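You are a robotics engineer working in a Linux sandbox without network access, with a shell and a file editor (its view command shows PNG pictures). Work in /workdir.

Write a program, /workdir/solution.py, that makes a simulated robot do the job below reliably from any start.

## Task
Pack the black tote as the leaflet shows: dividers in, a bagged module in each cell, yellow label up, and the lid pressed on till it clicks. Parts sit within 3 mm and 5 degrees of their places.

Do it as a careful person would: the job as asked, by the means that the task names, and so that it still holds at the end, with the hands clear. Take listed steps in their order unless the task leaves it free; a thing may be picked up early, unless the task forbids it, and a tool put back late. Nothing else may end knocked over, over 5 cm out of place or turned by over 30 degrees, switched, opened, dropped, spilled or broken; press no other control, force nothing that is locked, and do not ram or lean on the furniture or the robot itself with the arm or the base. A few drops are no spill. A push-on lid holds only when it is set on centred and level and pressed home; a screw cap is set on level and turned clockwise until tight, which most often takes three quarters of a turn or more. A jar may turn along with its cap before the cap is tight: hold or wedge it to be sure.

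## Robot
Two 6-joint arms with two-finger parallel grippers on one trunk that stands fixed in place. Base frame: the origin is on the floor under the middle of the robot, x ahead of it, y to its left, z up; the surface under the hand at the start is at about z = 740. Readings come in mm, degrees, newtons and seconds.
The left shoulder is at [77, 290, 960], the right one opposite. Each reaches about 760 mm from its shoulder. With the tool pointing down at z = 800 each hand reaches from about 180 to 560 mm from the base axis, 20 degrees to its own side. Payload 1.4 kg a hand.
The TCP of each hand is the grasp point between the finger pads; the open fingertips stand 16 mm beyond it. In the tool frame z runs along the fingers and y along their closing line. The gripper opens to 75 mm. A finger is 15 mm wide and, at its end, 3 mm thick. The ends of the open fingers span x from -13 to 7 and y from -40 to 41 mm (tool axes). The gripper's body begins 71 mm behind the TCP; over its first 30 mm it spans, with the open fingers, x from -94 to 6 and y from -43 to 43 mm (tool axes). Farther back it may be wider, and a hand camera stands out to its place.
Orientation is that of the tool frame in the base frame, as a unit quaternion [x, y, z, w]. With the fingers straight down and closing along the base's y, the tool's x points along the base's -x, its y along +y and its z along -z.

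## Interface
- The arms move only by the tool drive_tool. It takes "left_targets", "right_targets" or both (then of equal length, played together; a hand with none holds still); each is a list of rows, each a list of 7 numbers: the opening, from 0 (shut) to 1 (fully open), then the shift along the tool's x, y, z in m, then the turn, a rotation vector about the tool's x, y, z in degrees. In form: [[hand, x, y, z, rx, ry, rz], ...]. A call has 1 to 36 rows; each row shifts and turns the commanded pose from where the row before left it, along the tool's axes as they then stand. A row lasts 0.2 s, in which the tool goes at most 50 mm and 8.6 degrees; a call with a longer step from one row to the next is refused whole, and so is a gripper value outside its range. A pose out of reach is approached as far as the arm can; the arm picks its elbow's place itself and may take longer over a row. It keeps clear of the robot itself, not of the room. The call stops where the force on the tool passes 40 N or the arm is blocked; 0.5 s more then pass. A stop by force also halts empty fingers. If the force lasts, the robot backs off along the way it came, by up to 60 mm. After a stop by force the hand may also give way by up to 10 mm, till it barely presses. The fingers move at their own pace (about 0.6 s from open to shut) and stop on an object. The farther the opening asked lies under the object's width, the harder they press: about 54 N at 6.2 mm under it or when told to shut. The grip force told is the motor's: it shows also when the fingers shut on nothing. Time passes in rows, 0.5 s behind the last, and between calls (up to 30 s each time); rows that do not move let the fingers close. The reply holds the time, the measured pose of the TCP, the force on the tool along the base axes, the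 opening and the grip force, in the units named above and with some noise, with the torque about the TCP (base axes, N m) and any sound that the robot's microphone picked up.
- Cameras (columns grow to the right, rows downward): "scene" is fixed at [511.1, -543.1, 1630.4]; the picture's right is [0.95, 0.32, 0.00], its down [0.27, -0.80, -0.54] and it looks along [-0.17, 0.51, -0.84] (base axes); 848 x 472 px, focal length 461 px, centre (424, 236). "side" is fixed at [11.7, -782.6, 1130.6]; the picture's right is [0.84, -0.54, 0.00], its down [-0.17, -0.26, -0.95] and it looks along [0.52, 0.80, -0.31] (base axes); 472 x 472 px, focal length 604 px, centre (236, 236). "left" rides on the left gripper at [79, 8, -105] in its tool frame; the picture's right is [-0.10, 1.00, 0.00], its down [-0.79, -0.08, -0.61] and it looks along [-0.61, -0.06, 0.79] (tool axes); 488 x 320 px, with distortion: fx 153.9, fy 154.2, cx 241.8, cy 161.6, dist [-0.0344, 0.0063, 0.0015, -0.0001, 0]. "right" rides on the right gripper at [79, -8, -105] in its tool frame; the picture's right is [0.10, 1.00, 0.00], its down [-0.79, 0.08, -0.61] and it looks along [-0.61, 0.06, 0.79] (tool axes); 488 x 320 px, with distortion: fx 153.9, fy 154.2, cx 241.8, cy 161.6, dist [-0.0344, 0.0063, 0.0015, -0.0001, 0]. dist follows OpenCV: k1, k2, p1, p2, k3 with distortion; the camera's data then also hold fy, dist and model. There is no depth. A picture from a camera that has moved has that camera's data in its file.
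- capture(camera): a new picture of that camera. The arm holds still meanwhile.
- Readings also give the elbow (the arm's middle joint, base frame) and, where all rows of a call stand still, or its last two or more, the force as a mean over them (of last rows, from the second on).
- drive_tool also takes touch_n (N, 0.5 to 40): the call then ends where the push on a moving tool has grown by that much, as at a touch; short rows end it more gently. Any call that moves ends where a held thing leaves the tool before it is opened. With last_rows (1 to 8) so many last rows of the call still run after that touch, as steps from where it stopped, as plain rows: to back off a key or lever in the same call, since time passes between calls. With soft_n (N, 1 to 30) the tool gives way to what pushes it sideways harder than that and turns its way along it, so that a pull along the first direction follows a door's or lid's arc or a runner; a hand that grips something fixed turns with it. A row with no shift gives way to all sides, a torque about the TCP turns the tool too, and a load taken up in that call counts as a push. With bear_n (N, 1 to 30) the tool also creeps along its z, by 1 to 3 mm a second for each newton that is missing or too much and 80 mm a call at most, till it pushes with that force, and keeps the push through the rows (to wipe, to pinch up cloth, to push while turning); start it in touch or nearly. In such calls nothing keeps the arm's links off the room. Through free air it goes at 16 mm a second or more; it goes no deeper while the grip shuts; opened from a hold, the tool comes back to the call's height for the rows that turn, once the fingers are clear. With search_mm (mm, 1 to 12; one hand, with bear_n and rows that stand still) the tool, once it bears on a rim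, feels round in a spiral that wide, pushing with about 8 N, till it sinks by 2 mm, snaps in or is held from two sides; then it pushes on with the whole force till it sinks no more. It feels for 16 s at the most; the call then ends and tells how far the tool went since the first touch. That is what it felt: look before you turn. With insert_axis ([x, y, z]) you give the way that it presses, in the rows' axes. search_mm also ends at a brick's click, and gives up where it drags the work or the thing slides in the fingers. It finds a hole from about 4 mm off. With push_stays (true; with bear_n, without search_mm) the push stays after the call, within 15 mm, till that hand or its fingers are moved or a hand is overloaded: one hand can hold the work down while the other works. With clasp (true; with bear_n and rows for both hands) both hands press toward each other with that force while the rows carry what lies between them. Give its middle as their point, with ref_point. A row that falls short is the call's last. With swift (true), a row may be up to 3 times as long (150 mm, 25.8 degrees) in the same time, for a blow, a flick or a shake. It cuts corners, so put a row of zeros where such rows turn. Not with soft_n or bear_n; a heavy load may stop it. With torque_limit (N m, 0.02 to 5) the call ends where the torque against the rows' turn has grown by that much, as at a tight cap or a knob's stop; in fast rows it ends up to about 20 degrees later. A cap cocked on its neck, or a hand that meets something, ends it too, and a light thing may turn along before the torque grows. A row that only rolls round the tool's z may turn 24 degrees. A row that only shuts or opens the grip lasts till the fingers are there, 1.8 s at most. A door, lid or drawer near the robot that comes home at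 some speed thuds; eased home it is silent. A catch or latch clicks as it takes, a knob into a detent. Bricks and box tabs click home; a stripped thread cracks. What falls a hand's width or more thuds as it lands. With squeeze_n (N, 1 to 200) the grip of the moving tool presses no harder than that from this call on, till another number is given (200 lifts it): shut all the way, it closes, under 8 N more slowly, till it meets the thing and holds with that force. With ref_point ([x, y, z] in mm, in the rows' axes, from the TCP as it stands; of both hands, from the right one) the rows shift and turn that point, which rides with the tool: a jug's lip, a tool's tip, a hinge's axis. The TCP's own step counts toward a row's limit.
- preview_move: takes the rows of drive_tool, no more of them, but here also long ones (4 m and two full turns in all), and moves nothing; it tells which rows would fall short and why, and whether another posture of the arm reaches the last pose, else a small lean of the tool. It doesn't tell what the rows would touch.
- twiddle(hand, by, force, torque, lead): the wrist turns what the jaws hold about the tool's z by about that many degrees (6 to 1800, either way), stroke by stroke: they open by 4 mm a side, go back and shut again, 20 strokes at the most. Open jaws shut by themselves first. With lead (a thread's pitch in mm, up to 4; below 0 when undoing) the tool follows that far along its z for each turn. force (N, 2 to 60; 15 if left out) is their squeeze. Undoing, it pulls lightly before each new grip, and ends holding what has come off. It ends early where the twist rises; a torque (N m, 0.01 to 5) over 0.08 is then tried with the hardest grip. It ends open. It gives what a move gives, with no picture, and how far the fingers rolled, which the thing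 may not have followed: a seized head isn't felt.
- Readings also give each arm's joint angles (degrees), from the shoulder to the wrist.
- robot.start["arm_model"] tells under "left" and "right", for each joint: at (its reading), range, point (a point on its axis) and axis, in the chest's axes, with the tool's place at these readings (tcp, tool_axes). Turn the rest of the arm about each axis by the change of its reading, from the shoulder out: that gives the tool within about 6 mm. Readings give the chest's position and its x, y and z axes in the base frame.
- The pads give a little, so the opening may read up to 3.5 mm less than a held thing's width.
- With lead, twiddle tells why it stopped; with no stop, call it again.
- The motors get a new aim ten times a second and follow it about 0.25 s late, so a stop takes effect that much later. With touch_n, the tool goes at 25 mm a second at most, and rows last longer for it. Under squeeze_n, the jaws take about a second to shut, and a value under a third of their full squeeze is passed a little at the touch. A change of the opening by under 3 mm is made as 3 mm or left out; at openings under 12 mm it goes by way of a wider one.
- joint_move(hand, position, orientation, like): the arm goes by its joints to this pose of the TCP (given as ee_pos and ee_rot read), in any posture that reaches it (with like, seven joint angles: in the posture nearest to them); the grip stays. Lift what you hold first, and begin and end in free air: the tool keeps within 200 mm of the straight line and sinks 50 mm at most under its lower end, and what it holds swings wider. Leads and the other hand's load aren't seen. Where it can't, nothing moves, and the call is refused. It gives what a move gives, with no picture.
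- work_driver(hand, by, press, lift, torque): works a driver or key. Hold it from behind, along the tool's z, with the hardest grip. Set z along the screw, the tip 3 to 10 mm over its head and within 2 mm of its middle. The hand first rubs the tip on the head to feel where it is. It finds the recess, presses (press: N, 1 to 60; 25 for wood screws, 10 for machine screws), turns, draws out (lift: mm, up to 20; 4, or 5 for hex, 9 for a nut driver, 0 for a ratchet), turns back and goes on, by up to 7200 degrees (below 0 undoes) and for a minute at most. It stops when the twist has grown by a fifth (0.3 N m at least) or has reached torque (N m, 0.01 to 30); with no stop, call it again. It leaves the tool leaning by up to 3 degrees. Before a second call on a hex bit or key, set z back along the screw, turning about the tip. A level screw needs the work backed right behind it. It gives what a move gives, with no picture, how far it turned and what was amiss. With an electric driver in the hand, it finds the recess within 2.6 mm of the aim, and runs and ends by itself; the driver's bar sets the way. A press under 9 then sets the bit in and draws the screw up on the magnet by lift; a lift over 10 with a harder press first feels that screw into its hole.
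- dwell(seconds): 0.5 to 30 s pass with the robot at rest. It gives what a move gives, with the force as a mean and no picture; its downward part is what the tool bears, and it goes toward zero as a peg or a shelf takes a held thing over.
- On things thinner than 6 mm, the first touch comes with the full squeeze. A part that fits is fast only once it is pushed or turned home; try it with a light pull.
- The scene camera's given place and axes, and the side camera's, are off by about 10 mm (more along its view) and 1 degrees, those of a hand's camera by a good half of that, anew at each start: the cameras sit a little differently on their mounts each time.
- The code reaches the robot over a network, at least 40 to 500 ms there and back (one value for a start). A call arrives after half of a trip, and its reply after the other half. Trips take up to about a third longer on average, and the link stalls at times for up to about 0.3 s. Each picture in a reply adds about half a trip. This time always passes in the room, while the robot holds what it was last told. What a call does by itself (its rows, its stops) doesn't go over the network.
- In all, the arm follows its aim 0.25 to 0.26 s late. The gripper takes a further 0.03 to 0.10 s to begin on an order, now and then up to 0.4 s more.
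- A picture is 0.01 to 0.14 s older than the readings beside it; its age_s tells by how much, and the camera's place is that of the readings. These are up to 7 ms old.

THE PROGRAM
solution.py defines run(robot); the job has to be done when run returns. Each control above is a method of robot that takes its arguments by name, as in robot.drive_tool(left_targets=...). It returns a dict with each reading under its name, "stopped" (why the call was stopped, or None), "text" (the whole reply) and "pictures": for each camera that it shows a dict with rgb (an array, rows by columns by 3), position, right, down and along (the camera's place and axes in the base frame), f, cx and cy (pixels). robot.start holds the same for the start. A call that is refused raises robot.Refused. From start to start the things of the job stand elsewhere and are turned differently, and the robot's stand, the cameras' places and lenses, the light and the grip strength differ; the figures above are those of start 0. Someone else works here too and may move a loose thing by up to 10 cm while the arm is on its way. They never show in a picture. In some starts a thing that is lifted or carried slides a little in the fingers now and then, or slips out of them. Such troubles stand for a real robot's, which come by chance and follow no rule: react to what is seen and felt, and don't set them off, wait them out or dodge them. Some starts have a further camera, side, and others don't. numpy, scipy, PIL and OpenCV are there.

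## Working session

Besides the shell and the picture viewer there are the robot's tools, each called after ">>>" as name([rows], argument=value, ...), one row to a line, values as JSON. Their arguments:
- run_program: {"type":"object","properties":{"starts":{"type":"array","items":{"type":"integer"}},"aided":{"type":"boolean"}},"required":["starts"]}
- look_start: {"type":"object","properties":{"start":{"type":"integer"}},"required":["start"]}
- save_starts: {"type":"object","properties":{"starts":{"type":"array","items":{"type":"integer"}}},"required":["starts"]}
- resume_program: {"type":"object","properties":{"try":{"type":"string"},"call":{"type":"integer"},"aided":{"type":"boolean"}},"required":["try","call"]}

Start 0 reads:
t: 0.0
left_ee_pos: [311.8, 119.9, 974.8]
left_ee_rot: [0.001, 1.0, -0.004, 0.001]
left_force: [0.4, -0.7, -0.5]
left_wrist_torque: [0.0, -0.02, -0.02]
left_finger_gap: 74.9
left_finger_force: 0.0
left_joint angles: [31.2, 16.0, 0.0, 87.4, 76.3, 89.7, 31.1]
left_elbow: [139.1, 252.0, 1214.0]
right_ee_pos: [307.2, -132.1, 1013.2]
right_ee_rot: [-0.001, 1.0, -0.001, 0.003]
right_force: [0.2, -0.6, -0.5]
right_wrist_torque: [-0.01, 0.02, 0.02]
right_finger_gap: 74.9
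right_finger_force: 0.1
right_joint angles: [30.1, 14.5, 0.0, 80.5, 84.8, 90.2, 30.0]
right_elbow: [134.9, -257.1, 1216.0]
chest position: [-0.1, 0.0, 959.8]
chest axes: [[1.0, -0.0002, 0.0], [0.0002, 1.0, 0.0], [0.0, 0.0, 1.0]]
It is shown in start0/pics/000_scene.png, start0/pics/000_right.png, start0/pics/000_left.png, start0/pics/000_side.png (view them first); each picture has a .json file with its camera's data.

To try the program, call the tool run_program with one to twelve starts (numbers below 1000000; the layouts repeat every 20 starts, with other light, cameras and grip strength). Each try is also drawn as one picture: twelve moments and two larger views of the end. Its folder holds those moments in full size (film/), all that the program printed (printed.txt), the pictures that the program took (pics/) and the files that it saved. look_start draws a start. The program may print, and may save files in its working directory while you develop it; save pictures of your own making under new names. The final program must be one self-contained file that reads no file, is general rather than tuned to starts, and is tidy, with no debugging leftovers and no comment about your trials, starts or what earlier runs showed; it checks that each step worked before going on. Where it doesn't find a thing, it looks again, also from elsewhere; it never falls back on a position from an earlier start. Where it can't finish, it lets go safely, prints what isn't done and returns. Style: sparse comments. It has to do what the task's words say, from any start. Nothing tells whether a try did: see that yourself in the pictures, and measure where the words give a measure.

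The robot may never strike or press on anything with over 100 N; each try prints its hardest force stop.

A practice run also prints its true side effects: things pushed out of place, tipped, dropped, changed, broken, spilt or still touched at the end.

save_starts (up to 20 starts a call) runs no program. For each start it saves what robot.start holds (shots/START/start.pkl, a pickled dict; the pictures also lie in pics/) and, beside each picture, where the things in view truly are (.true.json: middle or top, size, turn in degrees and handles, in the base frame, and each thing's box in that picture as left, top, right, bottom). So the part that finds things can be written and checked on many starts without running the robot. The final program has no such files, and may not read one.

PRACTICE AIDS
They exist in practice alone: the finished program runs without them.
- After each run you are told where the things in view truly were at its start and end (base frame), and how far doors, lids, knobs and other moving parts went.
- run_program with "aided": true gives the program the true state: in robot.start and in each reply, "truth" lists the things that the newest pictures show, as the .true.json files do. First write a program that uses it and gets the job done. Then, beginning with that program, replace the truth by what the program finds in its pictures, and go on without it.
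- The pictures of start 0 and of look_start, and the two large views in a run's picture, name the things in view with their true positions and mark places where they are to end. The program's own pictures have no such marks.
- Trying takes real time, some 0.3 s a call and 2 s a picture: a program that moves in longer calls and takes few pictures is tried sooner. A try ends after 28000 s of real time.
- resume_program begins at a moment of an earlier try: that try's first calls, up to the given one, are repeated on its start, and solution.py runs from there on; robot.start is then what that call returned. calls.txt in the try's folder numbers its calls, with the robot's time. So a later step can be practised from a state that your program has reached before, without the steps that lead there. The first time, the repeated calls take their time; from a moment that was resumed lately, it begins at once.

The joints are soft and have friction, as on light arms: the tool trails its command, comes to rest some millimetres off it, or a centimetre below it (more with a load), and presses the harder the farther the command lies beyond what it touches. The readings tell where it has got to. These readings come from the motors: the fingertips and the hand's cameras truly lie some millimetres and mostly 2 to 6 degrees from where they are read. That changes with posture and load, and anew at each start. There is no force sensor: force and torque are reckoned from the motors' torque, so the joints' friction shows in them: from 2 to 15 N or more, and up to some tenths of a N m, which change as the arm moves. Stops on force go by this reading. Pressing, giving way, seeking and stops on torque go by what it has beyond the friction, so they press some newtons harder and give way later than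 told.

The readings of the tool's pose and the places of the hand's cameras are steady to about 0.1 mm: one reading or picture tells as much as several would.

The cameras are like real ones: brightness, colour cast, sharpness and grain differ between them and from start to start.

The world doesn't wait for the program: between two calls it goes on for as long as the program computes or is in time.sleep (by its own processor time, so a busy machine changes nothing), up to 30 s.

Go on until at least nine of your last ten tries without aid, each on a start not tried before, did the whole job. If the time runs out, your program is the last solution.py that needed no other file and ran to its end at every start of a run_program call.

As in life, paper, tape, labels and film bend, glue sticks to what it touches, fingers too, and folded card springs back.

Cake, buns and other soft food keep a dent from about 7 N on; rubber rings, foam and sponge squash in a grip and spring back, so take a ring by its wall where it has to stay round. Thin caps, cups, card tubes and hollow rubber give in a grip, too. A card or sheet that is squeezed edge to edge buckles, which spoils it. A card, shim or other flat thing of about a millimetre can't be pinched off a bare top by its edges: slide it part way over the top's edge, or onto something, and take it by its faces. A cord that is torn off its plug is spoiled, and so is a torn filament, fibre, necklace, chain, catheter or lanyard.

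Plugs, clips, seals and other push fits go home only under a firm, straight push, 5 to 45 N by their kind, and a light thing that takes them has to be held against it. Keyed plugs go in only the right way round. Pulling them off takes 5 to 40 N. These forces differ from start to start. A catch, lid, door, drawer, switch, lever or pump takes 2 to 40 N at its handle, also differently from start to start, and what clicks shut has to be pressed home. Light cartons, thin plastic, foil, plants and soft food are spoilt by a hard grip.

```bash
cd /workdir; ls -laR . | head -50; cat start0/pics/*.json; nproc; free -g; python3 -c "import cv2, scipy, numpy; print(cv2.__version__, scipy.__version__, numpy.__version__)"; pip list 2>/dev/null
```

```text
.:
total 16
drwxr-xr-x  4 agent agent 4096 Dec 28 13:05 .
drwxr-xr-x 22 root  root  4096 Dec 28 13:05 ..
drwxr-xr-x  2 agent agent 4096 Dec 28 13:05 pics
drwxr-xr-x  3 agent agent 4096 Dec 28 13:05 start0

./pics:
total 8
drwxr-xr-x 2 agent agent 4096 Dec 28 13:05 .
drwxr-xr-x 4 agent agent 4096 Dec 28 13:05 ..

./start0:
total 12
drwxr-xr-x 3 agent agent 4096 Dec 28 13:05 .
drwxr-xr-x 4 agent agent 4096 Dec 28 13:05 ..
drwxr-xr-x 2 agent agent 4096 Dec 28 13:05 pics

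./start0/pics:
total 1396
drwxr-xr-x 2 agent agent   4096 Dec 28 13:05 .
drwxr-xr-x 3 agent agent   4096 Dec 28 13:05 ..
-rw-r--r-- 1 agent agent    276 Jan  1  1970 000_left.json
-rw-r--r-- 1 agent agent 226673 Jan  1  1970 000_left.png
-rw-r--r-- 1 agent agent    277 Jan  1  1970 000_right.json
-rw-r--r-- 1 agent agent 242327 Jan  1  1970 000_right.png
-rw-r--r-- 1 agent agent    193 Jan  1  1970 000_scene.json
-rw-r--r-- 1 agent agent 592040 Jan  1  1970 000_scene.png
-rw-r--r-- 1 agent agent    196 Jan  1  1970 000_side.json
-rw-r--r-- 1 agent agent 334115 Jan  1  1970 000_side.png
{"position": [232.4, 128.3, 1079.4], "right": [0.0991, 0.9951, -0.0065], "down": [0.786, -0.0742, 0.6138], "along": [0.6103, -0.0659, -0.7894], "f": 153.9, "cx": 241.8, "cy": 161.6, "fy": 154.2, "dist": [-0.0344, 0.0063, 0.0015, -0.0001, 0], "model": "radial", "age_s": 0.024}{"position": [227.1, -139.1, 1117.7], "right": [-0.0987, 0.9951, -0.0016], "down": [0.7843, 0.0788, 0.6152], "along": [0.6124, 0.0595, -0.7883], "f": 153.9, "cx": 241.8, "cy": 161.6, "fy": 154.2, "dist": [-0.0344, 0.0063, 0.0015, -0.0001, 0], "model": "radial", "age_s": 0.019}{"position": [511.1, -543.1, 1630.4], "right": [0.9482, 0.3177, 0.0], "down": [0.2668, -0.7963, -0.543], "along": [-0.1725, 0.5148, -0.8398], "f": 460.8, "cx": 424.0, "cy": 236.0, "age_s": 0.1}{"position": [11.7, -782.6, 1130.6], "right": [0.8393, -0.5436, 0.0], "down": [-0.1667, -0.2573, -0.9518], "along": [0.5174, 0.7989, -0.3066], "f": 604.0, "cx": 236.0, "cy": 236.0, "age_s": 0.101}2
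               total        used        free      shared  buff/cache   available
Mem:               3           0           3           0           0           3
Swap:              0           0           0
4.12.0 1.16.1 2.3.5
```

View /workdir/start0/pics/000_scene.png

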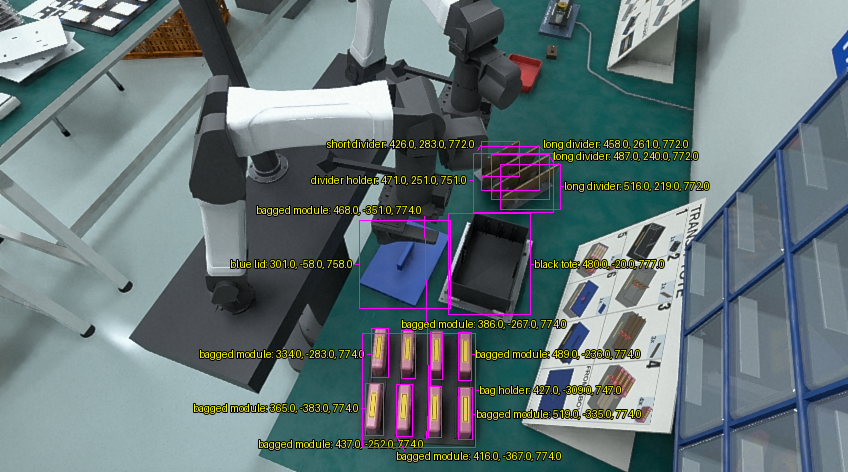

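View /workdir/start0/pics/000_right.png

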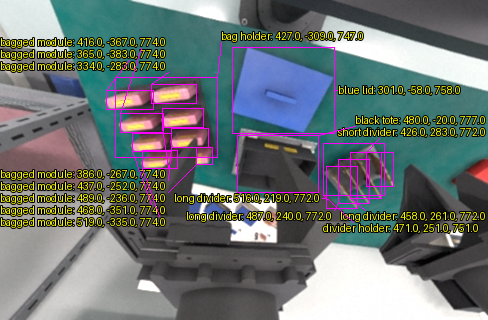

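View /workdir/start0/pics/000_left.png

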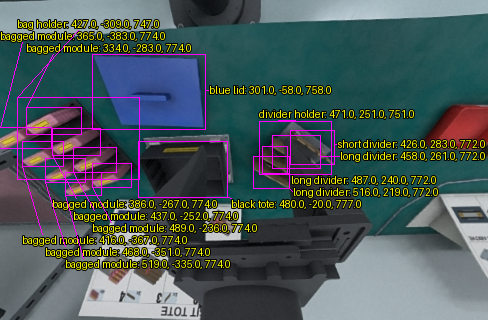

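View /workdir/start0/pics/000_side.png

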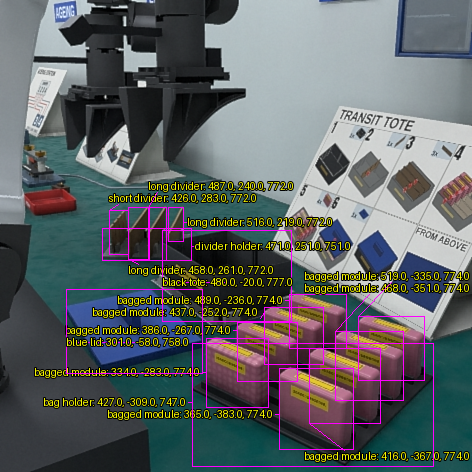

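>>> save_starts(starts=[0,1,2,3,4,5,6,7,8,9,10,11,12,13,14,15,16,17,18,19])

```text
shots/0: start.pkl, pics/000_scene.true.json, pics/000_right.true.json, pics/000_left.true.json, pics/000_side.true.json
shots/1: start.pkl, pics/000_scene.true.json, pics/000_right.true.json, pics/000_left.true.json, pics/000_side.true.json
shots/2: start.pkl, pics/000_scene.true.json, pics/000_right.true.json, pics/000_left.true.json, pics/000_side.true.json
shots/3: start.pkl, pics/000_scene.true.json, pics/000_right.true.json, pics/000_left.true.json, pics/000_side.true.json
shots/4: start.pkl, pics/000_scene.true.json, pics/000_right.true.json, pics/000_left.true.json, pics/000_side.true.json
shots/5: start.pkl, pics/000_scene.true.json, pics/000_right.true.json, pics/000_left.true.json, pics/000_side.true.json
shots/6: start.pkl, pics/000_scene.true.json, pics/000_right.true.json, pics/000_left.true.json, pics/000_side.true.json
shots/7: start.pkl, pics/000_scene.true.json, pics/000_right.true.json, pics/000_left.true.json, pics/000_side.true.json
shots/8: start.pkl, pics/000_scene.true.json, pics/000_right.true.json, pics/000_left.true.json, pics/000_side.true.json
shots/9: start.pkl, pics/000_scene.true.json, pics/000_right.true.json, pics/000_left.true.json, pics/000_side.true.json
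shots/10: start.pkl, pics/000_scene.true.json, pics/000_right.true.json, pics/000_left.true.json, pics/000_side.true.json
shots/11: start.pkl, pics/000_scene.true.json, pics/000_right.true.json, pics/000_left.true.json, pics/000_side.true.json
shots/12: start.pkl, pics/000_scene.true.json, pics/000_right.true.json, pics/000_left.true.json, pics/000_side.true.json
shots/13: start.pkl, pics/000_scene.true.json, pics/000_right.true.json, pics/000_left.true.json, pics/000_side.true.json
shots/14: start.pkl, pics/000_scene.true.json, pics/000_right.true.json, pics/000_left.true.json, pics/000_side.true.json
shots/15: start.pkl, pics/000_scene.true.json, pics/000_right.true.json, pics/000_left.true.json, pics/000_side.true.json
shots/16: start.pkl, pics/000_scene.true.json, pics/000_right.true.json, pics/000_left.true.json, pics/000_side.true.json
shots/17: start.pkl, pics/000_scene.true.json, pics/000_right.true.json, pics/000_left.true.json, pics/000_side.true.json
shots/18: start.pkl, pics/000_scene.true.json, pics/000_right.true.json, pics/000_left.true.json, pics/000_side.true.json
shots/19: start.pkl, pics/000_scene.true.json, pics/000_right.true.json, pics/000_left.true.json, pics/000_side.true.json
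```

```bash
cd /workdir; ls -R shots/0; cat shots/0/pics/000_scene.true.json; echo; python3 -c "
import pickle
s=pickle.load(open('shots/0/start.pkl','rb'))
for k,v in s.items():
    if k=='pictures':
        for c,p in v.items(): print(c,{a:(b if a!='rgb' else b.shape) for a,b in p.items()})
    else: print(k,':',v)
"
```

```text
shots/0:
pics
start.pkl

shots/0/pics:
000_left.json
000_left.png
000_left.true.json
000_right.json
000_right.png
000_right.true.json
000_scene.json
000_scene.png
000_scene.true.json
000_side.json
000_side.png
000_side.true.json
{"time_s": 0.0, "things": [{"name": "short divider", "centre": [426.0, 283.0, 772.0], "size": [119.0, 3.0, 52.0], "yaw": -126.0, "tilt": 4, "foot_top_z": [746.0, 798.0], "box": [481, 141, 519, 176]}, {"name": "long divider", "centre": [458.0, 261.0, 772.0], "size": [177.0, 3.0, 52.0], "yaw": -126.0, "tilt": 3, "foot_top_z": [746.0, 798.0], "box": [481, 146, 539, 190]}, {"name": "long divider", "centre": [487.0, 240.0, 772.0], "size": [177.0, 3.0, 52.0], "yaw": -126.0, "tilt": 3, "foot_top_z": [746.0, 798.0], "box": [491, 154, 549, 199]}, {"name": "long divider", "centre": [516.0, 219.0, 772.0], "size": [177.0, 3.0, 52.0], "yaw": -126.0, "tilt": 3, "foot_top_z": [746.0, 798.0], "box": [500, 164, 560, 209]}, {"name": "bagged module", "centre": [334.0, -283.0, 774.0], "size": [78.0, 21.0, 58.0], "yaw": -73.0, "tilt": 0, "foot_top_z": [745.0, 803.0], "box": [371, 328, 388, 377]}, {"name": "bagged module", "centre": [386.0, -267.0, 774.0], "size": [78.0, 21.0, 58.0], "yaw": -73.0, "tilt": 0, "foot_top_z": [745.0, 803.0], "box": [401, 330, 415, 378]}, {"name": "bagged module", "centre": [437.0, -252.0, 774.0], "size": [78.0, 21.0, 58.0], "yaw": -73.0, "tilt": 0, "foot_top_z": [745.0, 803.0], "box": [430, 331, 442, 379]}, {"name":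 "bagged module", "centre": [489.0, -236.0, 774.0], "size": [78.0, 21.0, 58.0], "yaw": -73.0, "tilt": 0, "foot_top_z": [745.0, 803.0], "box": [458, 332, 471, 380]}, {"name": "bagged module", "centre": [365.0, -383.0, 774.0], "size": [78.0, 21.0, 58.0], "yaw": -73.0, "tilt": 0, "foot_top_z": [745.0, 803.0], "box": [365, 383, 383, 435]}, {"name": "bagged module", "centre": [416.0, -367.0, 774.0], "size": [78.0, 21.0, 58.0], "yaw": -73.0, "tilt": 0, "foot_top_z": [745.0, 803.0], "box": [396, 384, 412, 436]}, {"name": "bagged module", "centre": [468.0, -351.0, 774.0], "size": [78.0, 21.0, 58.0], "yaw": -73.0, "tilt": 0, "foot_top_z": [745.0, 803.0], "box": [428, 386, 441, 437]}, {"name": "bagged module", "centre": [519.0, -335.0, 774.0], "size": [78.0, 21.0, 58.0], "yaw": -73.0, "tilt": 0, "foot_top_z": [745.0, 803.0], "box": [458, 387, 472, 439]}, {"name": "blue lid", "centre": [301.0, -58.0, 758.0], "size": [192.0, 134.0, 37.0], "yaw": -95.0, "tilt": 0, "foot_top_z": [740.0, 777.0], "box": [359, 220, 450, 308]}, {"name": "divider holder", "centre": [471.0, 251.0, 751.0], "size": [140.0, 148.0, 22.0], "yaw": -126.0, "tilt": 0, "foot_top_z": [740.0, 762.0], "box": [473, 153, 553, 212]}, {"name": "black tote", "centre": [480.0, -20.0, 777.0], "size": [185.0, 127.0, 68.0], "yaw": -90.0, "tilt": 0, "foot_top_z": [743.0, 811.0], "box": [448, 213, 530, 314]}, {"name": "bag holder", "centre": [427.0, -309.0, 747.0], "size": [204.0, 204.0, 15.0], "yaw": -73.0, "tilt": 0, "foot_top_z": [740.0, 755.0], "box": [362, 333, 475, 447]}]}
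stopped : None
text : t: 0.0
left_ee_pos: [311.8, 119.9, 974.8]
left_ee_rot: [0.001, 1.0, -0.004, 0.001]
left_force: [0.4, -0.7, -0.5]
left_wrist_torque: [0.0, -0.02, -0.02]
left_finger_gap: 74.9
left_finger_force: 0.0
left_joint angles: [31.2, 16.0, 0.0, 87.4, 76.3, 89.7, 31.1]
left_elbow: [139.1, 252.0, 1214.0]
right_ee_pos: [307.2, -132.1, 1013.2]
right_ee_rot: [-0.001, 1.0, -0.001, 0.003]
right_force: [0.2, -0.6, -0.5]
right_wrist_torque: [-0.01, 0.02, 0.02]
right_finger_gap: 74.9
right_finger_force: 0.1
right_joint angles: [30.1, 14.5, 0.0, 80.5, 84.8, 90.2, 30.0]
right_elbow: [134.9, -257.1, 1216.0]
chest position: [-0.1, 0.0, 959.8]
chest axes: [[1.0, -0.0002, 0.0], [0.0002, 1.0, 0.0], [0.0, 0.0, 1.0]]
t : 0.0
left_ee_pos : [311.8, 119.9, 974.8]
left_ee_rot : [0.001, 1.0, -0.004, 0.001]
left_force : [0.4, -0.7, -0.5]
left_wrist_torque : [0.0, -0.02, -0.02]
left_finger_gap : 74.9
left_finger_force : 0.0
left_joint angles : [31.2, 16.0, 0.0, 87.4, 76.3, 89.7, 31.1]
left_elbow : [139.1, 252.0, 1214.0]
right_ee_pos : [307.2, -132.1, 1013.2]
right_ee_rot : [-0.001, 1.0, -0.001, 0.003]
right_force : [0.2, -0.6, -0.5]
right_wrist_torque : [-0.01, 0.02, 0.02]
right_finger_gap : 74.9
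right_finger_force : 0.1
right_joint angles : [30.1, 14.5, 0.0, 80.5, 84.8, 90.2, 30.0]
right_elbow : [134.9, -257.1, 1216.0]
chest position : [-0.1, 0.0, 959.8]
chest axes : [[1.0, -0.0002, 0.0], [0.0002, 1.0, 0.0], [0.0, 0.0, 1.0]]
scene {'position': array([ 511.1, -543.1, 1630.4]), 'right': array([0.9482, 0.3177, 0.    ]), 'down': array([ 0.2668, -0.7963, -0.543 ]), 'along': array([-0.1725,  0.5148, -0.8398]), 'f': 460.8, 'cx': 424.0, 'cy': 236.0, 'age_s': 0.1, 'rgb': (472, 848, 3)}
right {'position': array([ 227.1, -139.1, 1117.7]), 'right': array([-0.0987,  0.9951, -0.0016]), 'down': array([0.7843, 0.0788, 0.6152]), 'along': array([ 0.6124,  0.0595, -0.7883]), 'f': 153.9, 'cx': 241.8, 'cy': 161.6, 'fy': 154.2, 'dist': array([-0.0344,  0.0063,  0.0015, -0.0001,  0.    ]), 'model': 'radial', 'age_s': 0.019, 'rgb': (320, 488, 3)}
left {'position': array([ 232.4,  128.3, 1079.4]), 'right': array([ 0.0991,  0.9951, -0.0065]), 'down': array([ 0.786 , -0.0742,  0.6138]), 'along': array([ 0.6103, -0.0659, -0.7894]), 'f': 153.9, 'cx': 241.8, 'cy': 161.6, 'fy': 154.2, 'dist': array([-0.0344,  0.0063,  0.0015, -0.0001,  0.    ]), 'model': 'radial', 'age_s': 0.024, 'rgb': (320, 488, 3)}
side {'position': array([  11.7, -782.6, 1130.6]), 'right': array([ 0.8393, -0.5436,  0.    ]), 'down': array([-0.1667, -0.2573, -0.9518]), 'along': array([ 0.5174,  0.7989, -0.3066]), 'f': 604.0, 'cx': 236.0, 'cy': 236.0, 'age_s': 0.101, 'rgb': (472, 472, 3)}
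arm_model : {'left': {'at': [31.21, 16.01, 0.0, 87.44, 76.28, 89.7, 31.14], 'range': [[-148.0, 173.0], [-88.0, 118.0], [0.0, 0.0], [2.0, 175.0], [-88.0, 88.0], [2.0, 178.0], [-118.0, 118.0]], 'point': [[60.0, 300.0, -40.9], [77.1, 289.6, 0.0], [77.1, 289.6, 0.0], [139.4, 251.9, 253.8], [355.1, 121.2, 255.1], [389.2, 100.6, 181.3], [355.5, 120.8, 145.8]], 'axis': [[0.0, 0.0, -1.0], [0.5181, 0.8553, 0.0], [0.0, 0.0, 0.0], [0.5181, 0.8553, 0.0], [0.5181, 0.8553, 0.0], [0.8553, -0.5181, 0.0048], [-0.0013, 0.007, 1.0]], 'slides': [False, False, False, False, False, False, False], 'tcp': [311.6, 119.9, 14.8], 'tool_axes': [[-1.0, 0.0012, -0.0013], [0.0012, 1.0, -0.007], [0.0013, -0.007, -1.0]]}, 'right': {'at': [30.07, 14.52, 0.0, 80.52, 84.79, 90.2, 30.0], 'range': [[-148.0, 173.0], [-88.0, 118.0], [0.0, 0.0], [2.0, 175.0], [-88.0, 88.0], [2.0, 178.0], [-118.0, 118.0]], 'point': [[60.0, -300.0, -40.9], [77.3, -290.0, 0.0], [77.3, -290.0, 0.0], [134.6, -256.8, 255.6], [350.4, -131.9, 293.8], [384.8, -112.0, 219.9], [350.7, -131.8, 184.5]], 'axis': [[0.0, 0.0, 1.0], [-0.501, 0.8654, 0.0], [0.0, 0.0, 0.0], [-0.501, 0.8654, 0.0], [-0.501, 0.8654, 0.0], [-0.8654, -0.501, -0.003], [0.0044, -0.0015, -1.0]], 'slides': [False, False, False, False, False, False, False], 'tcp': [307.3, -132.1, 53.3], 'tool_axes': [[-1.0, -0.0012, -0.0044], [-0.0012, 1.0, -0.0015], [0.0044, -0.0015, -1.0]]}}
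```

```bash
cd /workdir; python3 -c "
import pickle,json
for i in range(20):
    s=pickle.load(open(f'shots/{i}/start.pkl','rb'))
    print('==',i,list(s['pictures']),s['left_ee_pos'],s['right_ee_pos'],s['chest position'], s['pictures']['scene']['position'], s['pictures']['scene']['f'],s['pictures']['left']['f'])
    T=json.load(open(f'shots/{i}/pics/000_scene.true.json'))['things']
    nm=0
    for t in T:
        if t['name']=='bagged module':
            nm+=1
            if nm>1: continue
        print('   ',t['name'],t['centre'],t['size'],t['yaw'],t['tilt'],t['foot_top_z'])
    print('    n',nm)
"
```

```text
== 0 ['scene', 'right', 'left', 'side'] [311.8, 119.9, 974.8] [307.2, -132.1, 1013.2] [-0.1, 0.0, 959.8] [ 511.1 -543.1 1630.4] 460.8 153.9
    short divider [426.0, 283.0, 772.0] [119.0, 3.0, 52.0] -126.0 4 [746.0, 798.0]
    long divider [458.0, 261.0, 772.0] [177.0, 3.0, 52.0] -126.0 3 [746.0, 798.0]
    long divider [487.0, 240.0, 772.0] [177.0, 3.0, 52.0] -126.0 3 [746.0, 798.0]
    long divider [516.0, 219.0, 772.0] [177.0, 3.0, 52.0] -126.0 3 [746.0, 798.0]
    bagged module [334.0, -283.0, 774.0] [78.0, 21.0, 58.0] -73.0 0 [745.0, 803.0]
    blue lid [301.0, -58.0, 758.0] [192.0, 134.0, 37.0] -95.0 0 [740.0, 777.0]
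    divider holder [471.0, 251.0, 751.0] [140.0, 148.0, 22.0] -126.0 0 [740.0, 762.0]
    black tote [480.0, -20.0, 777.0] [185.0, 127.0, 68.0] -90.0 0 [743.0, 811.0]
    bag holder [427.0, -309.0, 747.0] [204.0, 204.0, 15.0] -73.0 0 [740.0, 755.0]
    n 8
== 1 ['scene', 'right', 'left', 'side'] [272.0, -5.3, 975.6] [196.1, -521.9, 974.7] [-0.1, -0.1, 960.2] [ 543.6  549.9 1435.3] 481.3 153.9
    short divider [321.0, 191.0, 772.0] [119.0, 3.0, 52.0] -100.0 4 [746.0, 798.0]
    long divider [360.0, 184.0, 772.0] [177.0, 3.0, 52.0] -100.0 3 [746.0, 798.0]
    long divider [395.0, 178.0, 772.0] [177.0, 3.0, 52.0] -100.0 3 [746.0, 798.0]
    long divider [431.0, 172.0, 772.0] [177.0, 3.0, 52.0] -100.0 3 [746.0, 798.0]
    bagged module [262.0, -396.0, 774.0] [78.0, 21.0, 58.0] -74.0 0 [745.0, 803.0]
    blue lid [243.0, -150.0, 758.0] [192.0, 134.0, 37.0] -90.0 0 [740.0, 777.0]
    bag holder [355.0, -423.0, 747.0] [204.0, 204.0, 15.0] -74.0 0 [740.0, 755.0]
    black tote [430.0, -120.0, 777.0] [185.0, 127.0, 68.0] -90.0 0 [743.0, 811.0]
    divider holder [376.0, 182.0, 751.0] [140.0, 148.0, 22.0] -100.0 0 [740.0, 762.0]
    n 8
== 2 ['scene', 'right', 'left', 'side'] [294.9, 153.9, 974.2] [266.6, -55.6, 974.8] [-0.0, 0.2, 960.1] [ 615.2  476.7 1646.7] 487.2 153.9
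    short divider [327.0, 318.0, 772.0] [119.0, 3.0, 52.0] -83.0 4 [746.0, 798.0]
    long divider [366.0, 323.0, 772.0] [177.0, 3.0, 52.0] -83.0 3 [746.0, 798.0]
    long divider [401.0, 328.0, 772.0] [177.0, 3.0, 52.0] -83.0 3 [746.0, 798.0]
    long divider [437.0, 333.0, 772.0] [177.0, 3.0, 52.0] -83.0 3 [746.0, 798.0]
    bagged module [305.0, -208.0, 774.0] [78.0, 21.0, 58.0] -94.0 0 [745.0, 803.0]
    blue lid [319.0, 90.0, 758.0] [192.0, 134.0, 37.0] 89.0 0 [740.0, 777.0]
    divider holder [382.0, 326.0, 751.0] [140.0, 148.0, 22.0] -83.0 0 [740.0, 762.0]
    black tote [480.0, 30.0, 777.0] [185.0, 127.0, 68.0] -90.0 0 [743.0, 811.0]
    bag holder [382.0, -265.0, 747.0] [204.0, 204.0, 15.0] -94.0 0 [740.0, 755.0]
    n 8
== 3 ['scene', 'right', 'left', 'side'] [261.6, 78.5, 995.6] [326.2, -220.9, 974.5] [-0.1, 0.2, 960.0] [-233.5  611.8 1801.7] 648.4 153.9
    short divider [346.0, 248.0, 772.0] [119.0, 3.0, 52.0] -88.0 4 [746.0, 798.0]
    long divider [385.0, 250.0, 772.0] [177.0, 3.0, 52.0] -88.0 3 [746.0, 798.0]
    long divider [421.0, 251.0, 772.0] [177.0, 3.0, 52.0] -88.0 3 [746.0, 798.0]
    long divider [457.0, 253.0, 772.0] [177.0, 3.0, 52.0] -88.0 3 [746.0, 798.0]
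    bagged module [258.0, -309.0, 774.0] [78.0, 21.0, 58.0] -82.0 0 [745.0, 803.0]
    blue lid [247.0, -106.0, 758.0] [192.0, 134.0, 37.0] -97.0 0 [740.0, 777.0]
    bag holder [346.0, -349.0, 747.0] [204.0, 204.0, 15.0] -82.0 0 [740.0, 755.0]
    black tote [430.0, -70.0, 777.0] [185.0, 127.0, 68.0] -90.0 0 [743.0, 811.0]
    divider holder [402.0, 251.0, 751.0] [140.0, 148.0, 22.0] -88.0 0 [740.0, 762.0]
    n 8
== 4 ['scene', 'right', 'left', 'side'] [256.9, 89.4, 1026.7] [239.4, -493.1, 973.8] [0.1, -0.1, 960.1] [ 685.3  862.7 1643.9] 648.4 153.9
    short divider [243.0, 187.0, 772.0] [119.0, 3.0, 52.0] -82.0 4 [746.0, 798.0]
    long divider [282.0, 192.0, 772.0] [177.0, 3.0, 52.0] -82.0 3 [746.0, 798.0]
    long divider [318.0, 197.0, 772.0] [177.0, 3.0, 52.0] -82.0 3 [746.0, 798.0]
    long divider [353.0, 202.0, 772.0] [177.0, 3.0, 52.0] -82.0 3 [746.0, 798.0]
    bagged module [337.0, -261.0, 774.0] [78.0, 21.0, 58.0] -85.0 0 [745.0, 803.0]
    blue lid [306.0, -68.0, 758.0] [192.0, 134.0, 37.0] -91.0 0 [740.0, 777.0]
    divider holder [299.0, 195.0, 751.0] [140.0, 148.0, 22.0] -82.0 0 [740.0, 762.0]
    bag holder [422.0, -306.0, 747.0] [204.0, 204.0, 15.0] -85.0 0 [740.0, 755.0]
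    black tote [480.0, -20.0, 777.0] [185.0, 127.0, 68.0] -90.0 0 [743.0, 811.0]
    n 8
== 5 ['scene', 'right', 'left', 'side'] [303.1, 388.8, 971.5] [199.6, -521.1, 1010.6] [0.0, -0.1, 959.9] [-150.1  369.7 1544.7] 648.4 153.9
    short divider [348.0, 100.0, 772.0] [119.0, 3.0, 52.0] -75.0 4 [746.0, 798.0]
    long divider [385.0, 110.0, 772.0] [177.0, 3.0, 52.0] -75.0 3 [746.0, 798.0]
    long divider [420.0, 119.0, 772.0] [177.0, 3.0, 52.0] -75.0 3 [746.0, 798.0]
    long divider [455.0, 128.0, 772.0] [177.0, 3.0, 52.0] -75.0 3 [746.0, 798.0]
    bagged module [347.0, -375.0, 774.0] [78.0, 21.0, 58.0] -75.0 0 [745.0, 803.0]
    blue lid [298.0, -147.0, 758.0] [192.0, 134.0, 37.0] 81.0 0 [740.0, 777.0]
    scrap tray [395.0, 550.0, 754.0] [130.0, 100.0, 28.0] -93.0 0 [740.0, 768.0]
    divider holder [402.0, 114.0, 751.0] [140.0, 148.0, 22.0] -75.0 0 [740.0, 762.0]
    bag holder [439.0, -404.0, 747.0] [204.0, 204.0, 15.0] -75.0 0 [740.0, 755.0]
    n 8
== 6 ['scene', 'right', 'left', 'side'] [294.1, 157.9, 975.0] [271.7, -452.5, 972.8] [0.1, -0.0, 959.9] [ 723.1  708.5 1447.5] 496.2 153.9
    short divider [435.0, 367.0, 772.0] [119.0, 3.0, 52.0] -100.0 4 [746.0, 798.0]
    long divider [473.0, 360.0, 772.0] [177.0, 3.0, 52.0] -100.0 3 [746.0, 798.0]
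    long divider [509.0, 354.0, 772.0] [177.0, 3.0, 52.0] -100.0 3 [746.0, 798.0]
    long divider [544.0, 347.0, 772.0] [177.0, 3.0, 52.0] -100.0 3 [746.0, 798.0]
    bagged module [461.0, -236.0, 774.0] [78.0, 21.0, 58.0] -102.0 0 [745.0, 803.0]
    blue lid [340.0, 30.0, 758.0] [192.0, 134.0, 37.0] -88.0 0 [740.0, 777.0]
    black tote [530.0, 30.0, 777.0] [185.0, 127.0, 68.0] -90.0 0 [743.0, 811.0]
    divider holder [490.0, 357.0, 751.0] [140.0, 148.0, 22.0] -100.0 0 [740.0, 762.0]
    bag holder [530.0, -303.0, 747.0] [204.0, 204.0, 15.0] -102.0 0 [740.0, 755.0]
    n 8
== 7 ['scene', 'right', 'left', 'side'] [263.2, 71.9, 1012.7] [302.0, -140.3, 973.9] [0.0, -0.1, 960.0] [ 629.5 -519.7 1616.9] 440.4 153.9
    short divider [350.0, 227.0, 772.0] [119.0, 3.0, 52.0] -67.0 4 [746.0, 798.0]
    long divider [386.0, 242.0, 772.0] [177.0, 3.0, 52.0] -67.0 3 [746.0, 798.0]
    long divider [419.0, 257.0, 772.0] [177.0, 3.0, 52.0] -67.0 3 [746.0, 798.0]
    long divider [452.0, 271.0, 772.0] [177.0, 3.0, 52.0] -67.0 3 [746.0, 798.0]
    bagged module [329.0, -246.0, 774.0] [78.0, 21.0, 58.0] -125.0 0 [745.0, 803.0]
    blue lid [253.0, -31.0, 758.0] [192.0, 134.0, 37.0] -89.0 0 [740.0, 777.0]
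    black tote [430.0, -20.0, 777.0] [185.0, 127.0, 68.0] -90.0 0 [743.0, 811.0]
    bag holder [365.0, -336.0, 747.0] [204.0, 204.0, 15.0] -125.0 0 [740.0, 755.0]
    divider holder [402.0, 249.0, 751.0] [140.0, 148.0, 22.0] -67.0 0 [740.0, 762.0]
    n 8
== 8 ['scene', 'right', 'left', 'side'] [293.6, 159.5, 1007.0] [272.6, -446.4, 1014.8] [-0.0, 0.1, 959.9] [ 645.1  679.8 1920.2] 648.4 153.9
    short divider [405.0, 349.0, 772.0] [119.0, 3.0, 52.0] -130.0 4 [746.0, 798.0]
    long divider [435.0, 324.0, 772.0] [177.0, 3.0, 52.0] -130.0 3 [746.0, 798.0]
    long divider [463.0, 301.0, 772.0] [177.0, 3.0, 52.0] -130.0 3 [746.0, 798.0]
    long divider [491.0, 278.0, 772.0] [177.0, 3.0, 52.0] -130.0 3 [746.0, 798.0]
    bagged module [418.0, -207.0, 774.0] [78.0, 21.0, 58.0] -80.0 0 [745.0, 803.0]
    blue lid [344.0, 38.0, 758.0] [192.0, 134.0, 37.0] -89.0 0 [740.0, 777.0]
    divider holder [448.0, 313.0, 751.0] [140.0, 148.0, 22.0] -130.0 0 [740.0, 762.0]
    black tote [530.0, 30.0, 777.0] [185.0, 127.0, 68.0] -90.0 0 [743.0, 811.0]
    bag holder [507.0, -245.0, 747.0] [204.0, 204.0, 15.0] -80.0 0 [740.0, 755.0]
    n 8
== 9 ['scene', 'right', 'left', 'side'] [299.5, 146.5, 1008.7] [265.7, -459.6, 1001.7] [0.0, -0.2, 960.0] [-384.3  664.7 1591.8] 648.4 153.9
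    short divider [357.0, 298.0, 772.0] [119.0, 3.0, 52.0] -109.0 4 [746.0, 798.0]
    long divider [394.0, 285.0, 772.0] [177.0, 3.0, 52.0] -109.0 3 [746.0, 798.0]
    long divider [428.0, 273.0, 772.0] [177.0, 3.0, 52.0] -109.0 3 [746.0, 798.0]
    long divider [462.0, 262.0, 772.0] [177.0, 3.0, 52.0] -109.0 3 [746.0, 798.0]
    bagged module [444.0, -199.0, 774.0] [78.0, 21.0, 58.0] -119.0 0 [745.0, 803.0]
    blue lid [356.0, 31.0, 758.0] [192.0, 134.0, 37.0] -89.0 0 [740.0, 777.0]
    divider holder [410.0, 280.0, 751.0] [140.0, 148.0, 22.0] -109.0 0 [740.0, 762.0]
    black tote [530.0, 30.0, 777.0] [185.0, 127.0, 68.0] -90.0 0 [743.0, 811.0]
    bag holder [489.0, -284.0, 747.0] [204.0, 204.0, 15.0] -119.0 0 [740.0, 755.0]
    n 8
== 10 ['scene', 'right', 'left', 'side'] [336.6, 205.8, 974.2] [255.0, -98.8, 1026.8] [0.1, -0.2, 959.9] [ 716.8 -414.6 1615.9] 524.9 153.9
    short divider [427.0, 304.0, 772.0] [119.0, 3.0, 52.0] -54.0 4 [746.0, 798.0]
    long divider [458.0, 327.0, 772.0] [177.0, 3.0, 52.0] -54.0 3 [746.0, 798.0]
    long divider [488.0, 348.0, 772.0] [177.0, 3.0, 52.0] -54.0 3 [746.0, 798.0]
    long divider [517.0, 369.0, 772.0] [177.0, 3.0, 52.0] -54.0 3 [746.0, 798.0]
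    bagged module [350.0, -179.0, 774.0] [78.0, 21.0, 58.0] -123.0 0 [745.0, 803.0]
    blue lid [290.0, 29.0, 758.0] [192.0, 134.0, 37.0] -88.0 0 [740.0, 777.0]
    divider holder [472.0, 337.0, 751.0] [140.0, 148.0, 22.0] -54.0 0 [740.0, 762.0]
    black tote [480.0, 30.0, 777.0] [185.0, 127.0, 68.0] -90.0 0 [743.0, 811.0]
    bag holder [390.0, -266.0, 747.0] [204.0, 204.0, 15.0] -123.0 0 [740.0, 755.0]
    n 8
== 11 ['scene', 'right', 'left', 'side'] [265.8, 67.5, 974.4] [294.6, -157.4, 1006.8] [0.0, 0.0, 960.0] [ 717.6 -281.3 1644.8] 559.4 153.9
    short divider [353.0, 228.0, 772.0] [119.0, 3.0, 52.0] -56.0 4 [746.0, 798.0]
    long divider [386.0, 250.0, 772.0] [177.0, 3.0, 52.0] -56.0 3 [746.0, 798.0]
    long divider [416.0, 270.0, 772.0] [177.0, 3.0, 52.0] -56.0 3 [746.0, 798.0]
    long divider [446.0, 290.0, 772.0] [177.0, 3.0, 52.0] -56.0 3 [746.0, 798.0]
    bagged module [241.0, -243.0, 774.0] [78.0, 21.0, 58.0] -104.0 0 [745.0, 803.0]
    blue lid [265.0, -26.0, 758.0] [192.0, 134.0, 37.0] -79.0 0 [740.0, 777.0]
    black tote [430.0, -20.0, 777.0] [185.0, 127.0, 68.0] -90.0 0 [743.0, 811.0]
    bag holder [308.0, -313.0, 747.0] [204.0, 204.0, 15.0] -104.0 0 [740.0, 755.0]
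    divider holder [400.0, 259.0, 751.0] [140.0, 148.0, 22.0] -56.0 0 [740.0, 762.0]
    n 8
== 12 ['scene', 'right', 'left', 'side'] [338.9, 204.2, 973.9] [290.0, -418.3, 1006.2] [-0.0, 0.1, 959.9] [  51.1 1005.5 1629.4] 648.4 153.9
    short divider [374.0, 405.0, 772.0] [119.0, 3.0, 52.0] -128.0 4 [746.0, 798.0]
    long divider [405.0, 381.0, 772.0] [177.0, 3.0, 52.0] -128.0 3 [746.0, 798.0]
    long divider [434.0, 359.0, 772.0] [177.0, 3.0, 52.0] -128.0 3 [746.0, 798.0]
    long divider [462.0, 337.0, 772.0] [177.0, 3.0, 52.0] -128.0 3 [746.0, 798.0]
    bagged module [315.0, -217.0, 774.0] [78.0, 21.0, 58.0] -71.0 0 [745.0, 803.0]
    blue lid [246.0, 144.0, 758.0] [192.0, 134.0, 37.0] -82.0 0 [740.0, 777.0]
    black tote [430.0, 80.0, 777.0] [185.0, 127.0, 68.0] -90.0 0 [743.0, 811.0]
    divider holder [419.0, 371.0, 751.0] [140.0, 148.0, 22.0] -128.0 0 [740.0, 762.0]
    bag holder [408.0, -241.0, 747.0] [204.0, 204.0, 15.0] -71.0 0 [740.0, 755.0]
    n 8
== 13 ['scene', 'right', 'left', 'side'] [324.0, 224.4, 973.9] [277.9, -438.7, 974.0] [-0.0, -0.0, 960.1] [ 695.1 -475.9 1631.5] 542.7 153.9
    short divider [418.0, 358.0, 772.0] [119.0, 3.0, 52.0] -124.0 4 [746.0, 798.0]
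    long divider [451.0, 337.0, 772.0] [177.0, 3.0, 52.0] -124.0 3 [746.0, 798.0]
    long divider [480.0, 317.0, 772.0] [177.0, 3.0, 52.0] -124.0 3 [746.0, 798.0]
    long divider [510.0, 296.0, 772.0] [177.0, 3.0, 52.0] -124.0 3 [746.0, 798.0]
    bagged module [362.0, -199.0, 774.0] [78.0, 21.0, 58.0] -75.0 0 [745.0, 803.0]
    blue lid [306.0, 57.0, 758.0] [192.0, 134.0, 37.0] -96.0 0 [740.0, 777.0]
    divider holder [465.0, 327.0, 751.0] [140.0, 148.0, 22.0] -124.0 0 [740.0, 762.0]
    black tote [480.0, 30.0, 777.0] [185.0, 127.0, 68.0] -90.0 0 [743.0, 811.0]
    bag holder [453.0, -228.0, 747.0] [204.0, 204.0, 15.0] -75.0 0 [740.0, 755.0]
    n 8
== 14 ['scene', 'right', 'left', 'side'] [295.8, 404.9, 971.7] [215.3, -513.0, 1003.4] [0.1, -0.1, 959.9] [ 233.9  472.2 1694.9] 634.8 153.9
    short divider [432.0, 97.0, 772.0] [119.0, 3.0, 52.0] -80.0 4 [746.0, 798.0]
    long divider [470.0, 104.0, 772.0] [177.0, 3.0, 52.0] -80.0 3 [746.0, 798.0]
    long divider [506.0, 110.0, 772.0] [177.0, 3.0, 52.0] -80.0 3 [746.0, 798.0]
    long divider [541.0, 116.0, 772.0] [177.0, 3.0, 52.0] -80.0 3 [746.0, 798.0]
    bagged module [332.0, -310.0, 774.0] [78.0, 21.0, 58.0] -88.0 0 [745.0, 803.0]
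    blue lid [357.0, -89.0, 758.0] [192.0, 134.0, 37.0] -90.0 0 [740.0, 777.0]
    scrap tray [445.0, 550.0, 754.0] [130.0, 100.0, 28.0] -93.0 0 [740.0, 768.0]
    bag holder [415.0, -358.0, 747.0] [204.0, 204.0, 15.0] -88.0 0 [740.0, 755.0]
    divider holder [487.0, 107.0, 751.0] [140.0, 148.0, 22.0] -80.0 0 [740.0, 762.0]
    n 8
== 15 ['scene', 'right', 'left', 'side'] [307.8, 130.0, 974.0] [257.1, -469.1, 974.8] [0.1, 0.1, 960.1] [ 670.8  561.8 1467.6] 504.5 153.9
    short divider [302.0, 237.0, 772.0] [119.0, 3.0, 52.0] -99.0 4 [746.0, 798.0]
    long divider [340.0, 231.0, 772.0] [177.0, 3.0, 52.0] -99.0 3 [746.0, 798.0]
    long divider [376.0, 226.0, 772.0] [177.0, 3.0, 52.0] -99.0 3 [746.0, 798.0]
    long divider [411.0, 220.0, 772.0] [177.0, 3.0, 52.0] -99.0 3 [746.0, 798.0]
    bagged module [391.0, -214.0, 774.0] [78.0, 21.0, 58.0] -82.0 0 [745.0, 803.0]
    blue lid [302.0, -6.0, 758.0] [192.0, 134.0, 37.0] -83.0 0 [740.0, 777.0]
    divider holder [357.0, 229.0, 751.0] [140.0, 148.0, 22.0] -99.0 0 [740.0, 762.0]
    black tote [480.0, -20.0, 777.0] [185.0, 127.0, 68.0] -90.0 0 [743.0, 811.0]
    bag holder [478.0, -255.0, 747.0] [204.0, 204.0, 15.0] -82.0 0 [740.0, 755.0]
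    n 8
== 16 ['scene', 'right', 'left', 'side'] [335.9, 207.2, 973.8] [265.0, -66.6, 974.2] [-0.1, 0.0, 959.9] [ 667.6 -535.9 1578.4] 593.3 153.9
    short divider [328.0, 348.0, 772.0] [119.0, 3.0, 52.0] -68.0 4 [746.0, 798.0]
    long divider [364.0, 362.0, 772.0] [177.0, 3.0, 52.0] -68.0 3 [746.0, 798.0]
    long divider [397.0, 376.0, 772.0] [177.0, 3.0, 52.0] -68.0 3 [746.0, 798.0]
    long divider [430.0, 389.0, 772.0] [177.0, 3.0, 52.0] -68.0 3 [746.0, 798.0]
    bagged module [235.0, -211.0, 774.0] [78.0, 21.0, 58.0] -66.0 0 [745.0, 803.0]
    blue lid [248.0, 72.0, 758.0] [192.0, 134.0, 37.0] -85.0 0 [740.0, 777.0]
    black tote [430.0, 80.0, 777.0] [185.0, 127.0, 68.0] -90.0 0 [743.0, 811.0]
    divider holder [379.0, 369.0, 751.0] [140.0, 148.0, 22.0] -68.0 0 [740.0, 762.0]
    bag holder [330.0, -225.0, 747.0] [204.0, 204.0, 15.0] -66.0 0 [740.0, 755.0]
    n 8
== 17 ['scene', 'right', 'left', 'side'] [285.6, 429.5, 998.1] [236.0, -496.5, 1001.6] [-0.1, 0.0, 959.9] [ 144.4  862.6 1818.5] 648.4 153.9
    short divider [488.0, 210.0, 772.0] [119.0, 3.0, 52.0] -82.0 4 [746.0, 798.0]
    long divider [527.0, 216.0, 772.0] [177.0, 3.0, 52.0] -82.0 3 [746.0, 798.0]
    long divider [562.0, 221.0, 772.0] [177.0, 3.0, 52.0] -82.0 3 [746.0, 798.0]
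    long divider [598.0, 227.0, 772.0] [177.0, 3.0, 52.0] -82.0 3 [746.0, 798.0]
    bagged module [482.0, -366.0, 774.0] [78.0, 21.0, 58.0] -79.0 0 [745.0, 803.0]
    blue lid [396.0, -69.0, 758.0] [192.0, 134.0, 37.0] -83.0 0 [740.0, 777.0]
    scrap tray [495.0, 600.0, 754.0] [130.0, 100.0, 28.0] -93.0 0 [740.0, 768.0]
    divider holder [543.0, 219.0, 751.0] [140.0, 148.0, 22.0] -82.0 0 [740.0, 762.0]
    bag holder [571.0, -402.0, 747.0] [204.0, 204.0, 15.0] -79.0 0 [740.0, 755.0]
    n 8
== 18 ['scene', 'right', 'left', 'side'] [274.7, 449.0, 972.8] [343.8, -195.9, 974.1] [-0.1, 0.1, 959.9] [ 751.6 -638.3 1403.2] 538.5 153.9
    short divider [406.0, 212.0, 772.0] [119.0, 3.0, 52.0] -100.0 4 [746.0, 798.0]
    long divider [445.0, 206.0, 772.0] [177.0, 3.0, 52.0] -100.0 3 [746.0, 798.0]
    long divider [480.0, 200.0, 772.0] [177.0, 3.0, 52.0] -100.0 3 [746.0, 798.0]
    long divider [516.0, 194.0, 772.0] [177.0, 3.0, 52.0] -100.0 3 [746.0, 798.0]
    bagged module [354.0, -198.0, 774.0] [78.0, 21.0, 58.0] -113.0 0 [745.0, 803.0]
    blue lid [287.0, -17.0, 758.0] [192.0, 134.0, 37.0] -86.0 0 [740.0, 777.0]
    bag holder [409.0, -278.0, 747.0] [204.0, 204.0, 15.0] -113.0 0 [740.0, 755.0]
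    black tote [480.0, -20.0, 777.0] [185.0, 127.0, 68.0] -90.0 0 [743.0, 811.0]
    scrap tray [395.0, 650.0, 754.0] [130.0, 100.0, 28.0] -93.0 0 [740.0, 768.0]
    n 8
== 19 ['scene', 'right', 'left', 'side'] [292.9, 161.0, 974.6] [316.9, -106.2, 974.6] [0.1, -0.1, 959.9] [-313.3 -725.6 2232.2] 648.4 153.9
    short divider [269.0, 283.0, 772.0] [119.0, 3.0, 52.0] -89.0 4 [746.0, 798.0]
    long divider [308.0, 284.0, 772.0] [177.0, 3.0, 52.0] -89.0 3 [746.0, 798.0]
    long divider [344.0, 284.0, 772.0] [177.0, 3.0, 52.0] -89.0 3 [746.0, 798.0]
    long divider [380.0, 285.0, 772.0] [177.0, 3.0, 52.0] -89.0 3 [746.0, 798.0]
    bagged module [346.0, -124.0, 774.0] [78.0, 21.0, 58.0] -120.0 0 [745.0, 803.0]
    blue lid [283.0, 61.0, 758.0] [192.0, 134.0, 37.0] -89.0 0 [740.0, 777.0]
    divider holder [325.0, 284.0, 751.0] [140.0, 148.0, 22.0] -89.0 0 [740.0, 762.0]
    bag holder [390.0, -210.0, 747.0] [204.0, 204.0, 15.0] -120.0 0 [740.0, 755.0]
    black tote [480.0, 80.0, 777.0] [185.0, 127.0, 68.0] -90.0 0 [743.0, 811.0]
    n 8
```

```bash
cd /workdir; mkdir -p tmp; python3 -c "
import pickle,cv2,numpy as np
ims=[]
for i in range(20):
    s=pickle.load(open(f'shots/{i}/start.pkl','rb'))
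    im=s['pictures']['scene']['rgb'][:,:,::-1].copy()
    cv2.putText(im,str(i),(10,30),0,1,(0,0,255),2)
    ims.append(im)
for k in range(0,20,4):
    cv2.imwrite(f'tmp/scene{k}.png',np.vstack([np.hstack(ims[k:k+2]),np.hstack(ims[k+2:k+4])]))
"
```

```text
(no output)
```

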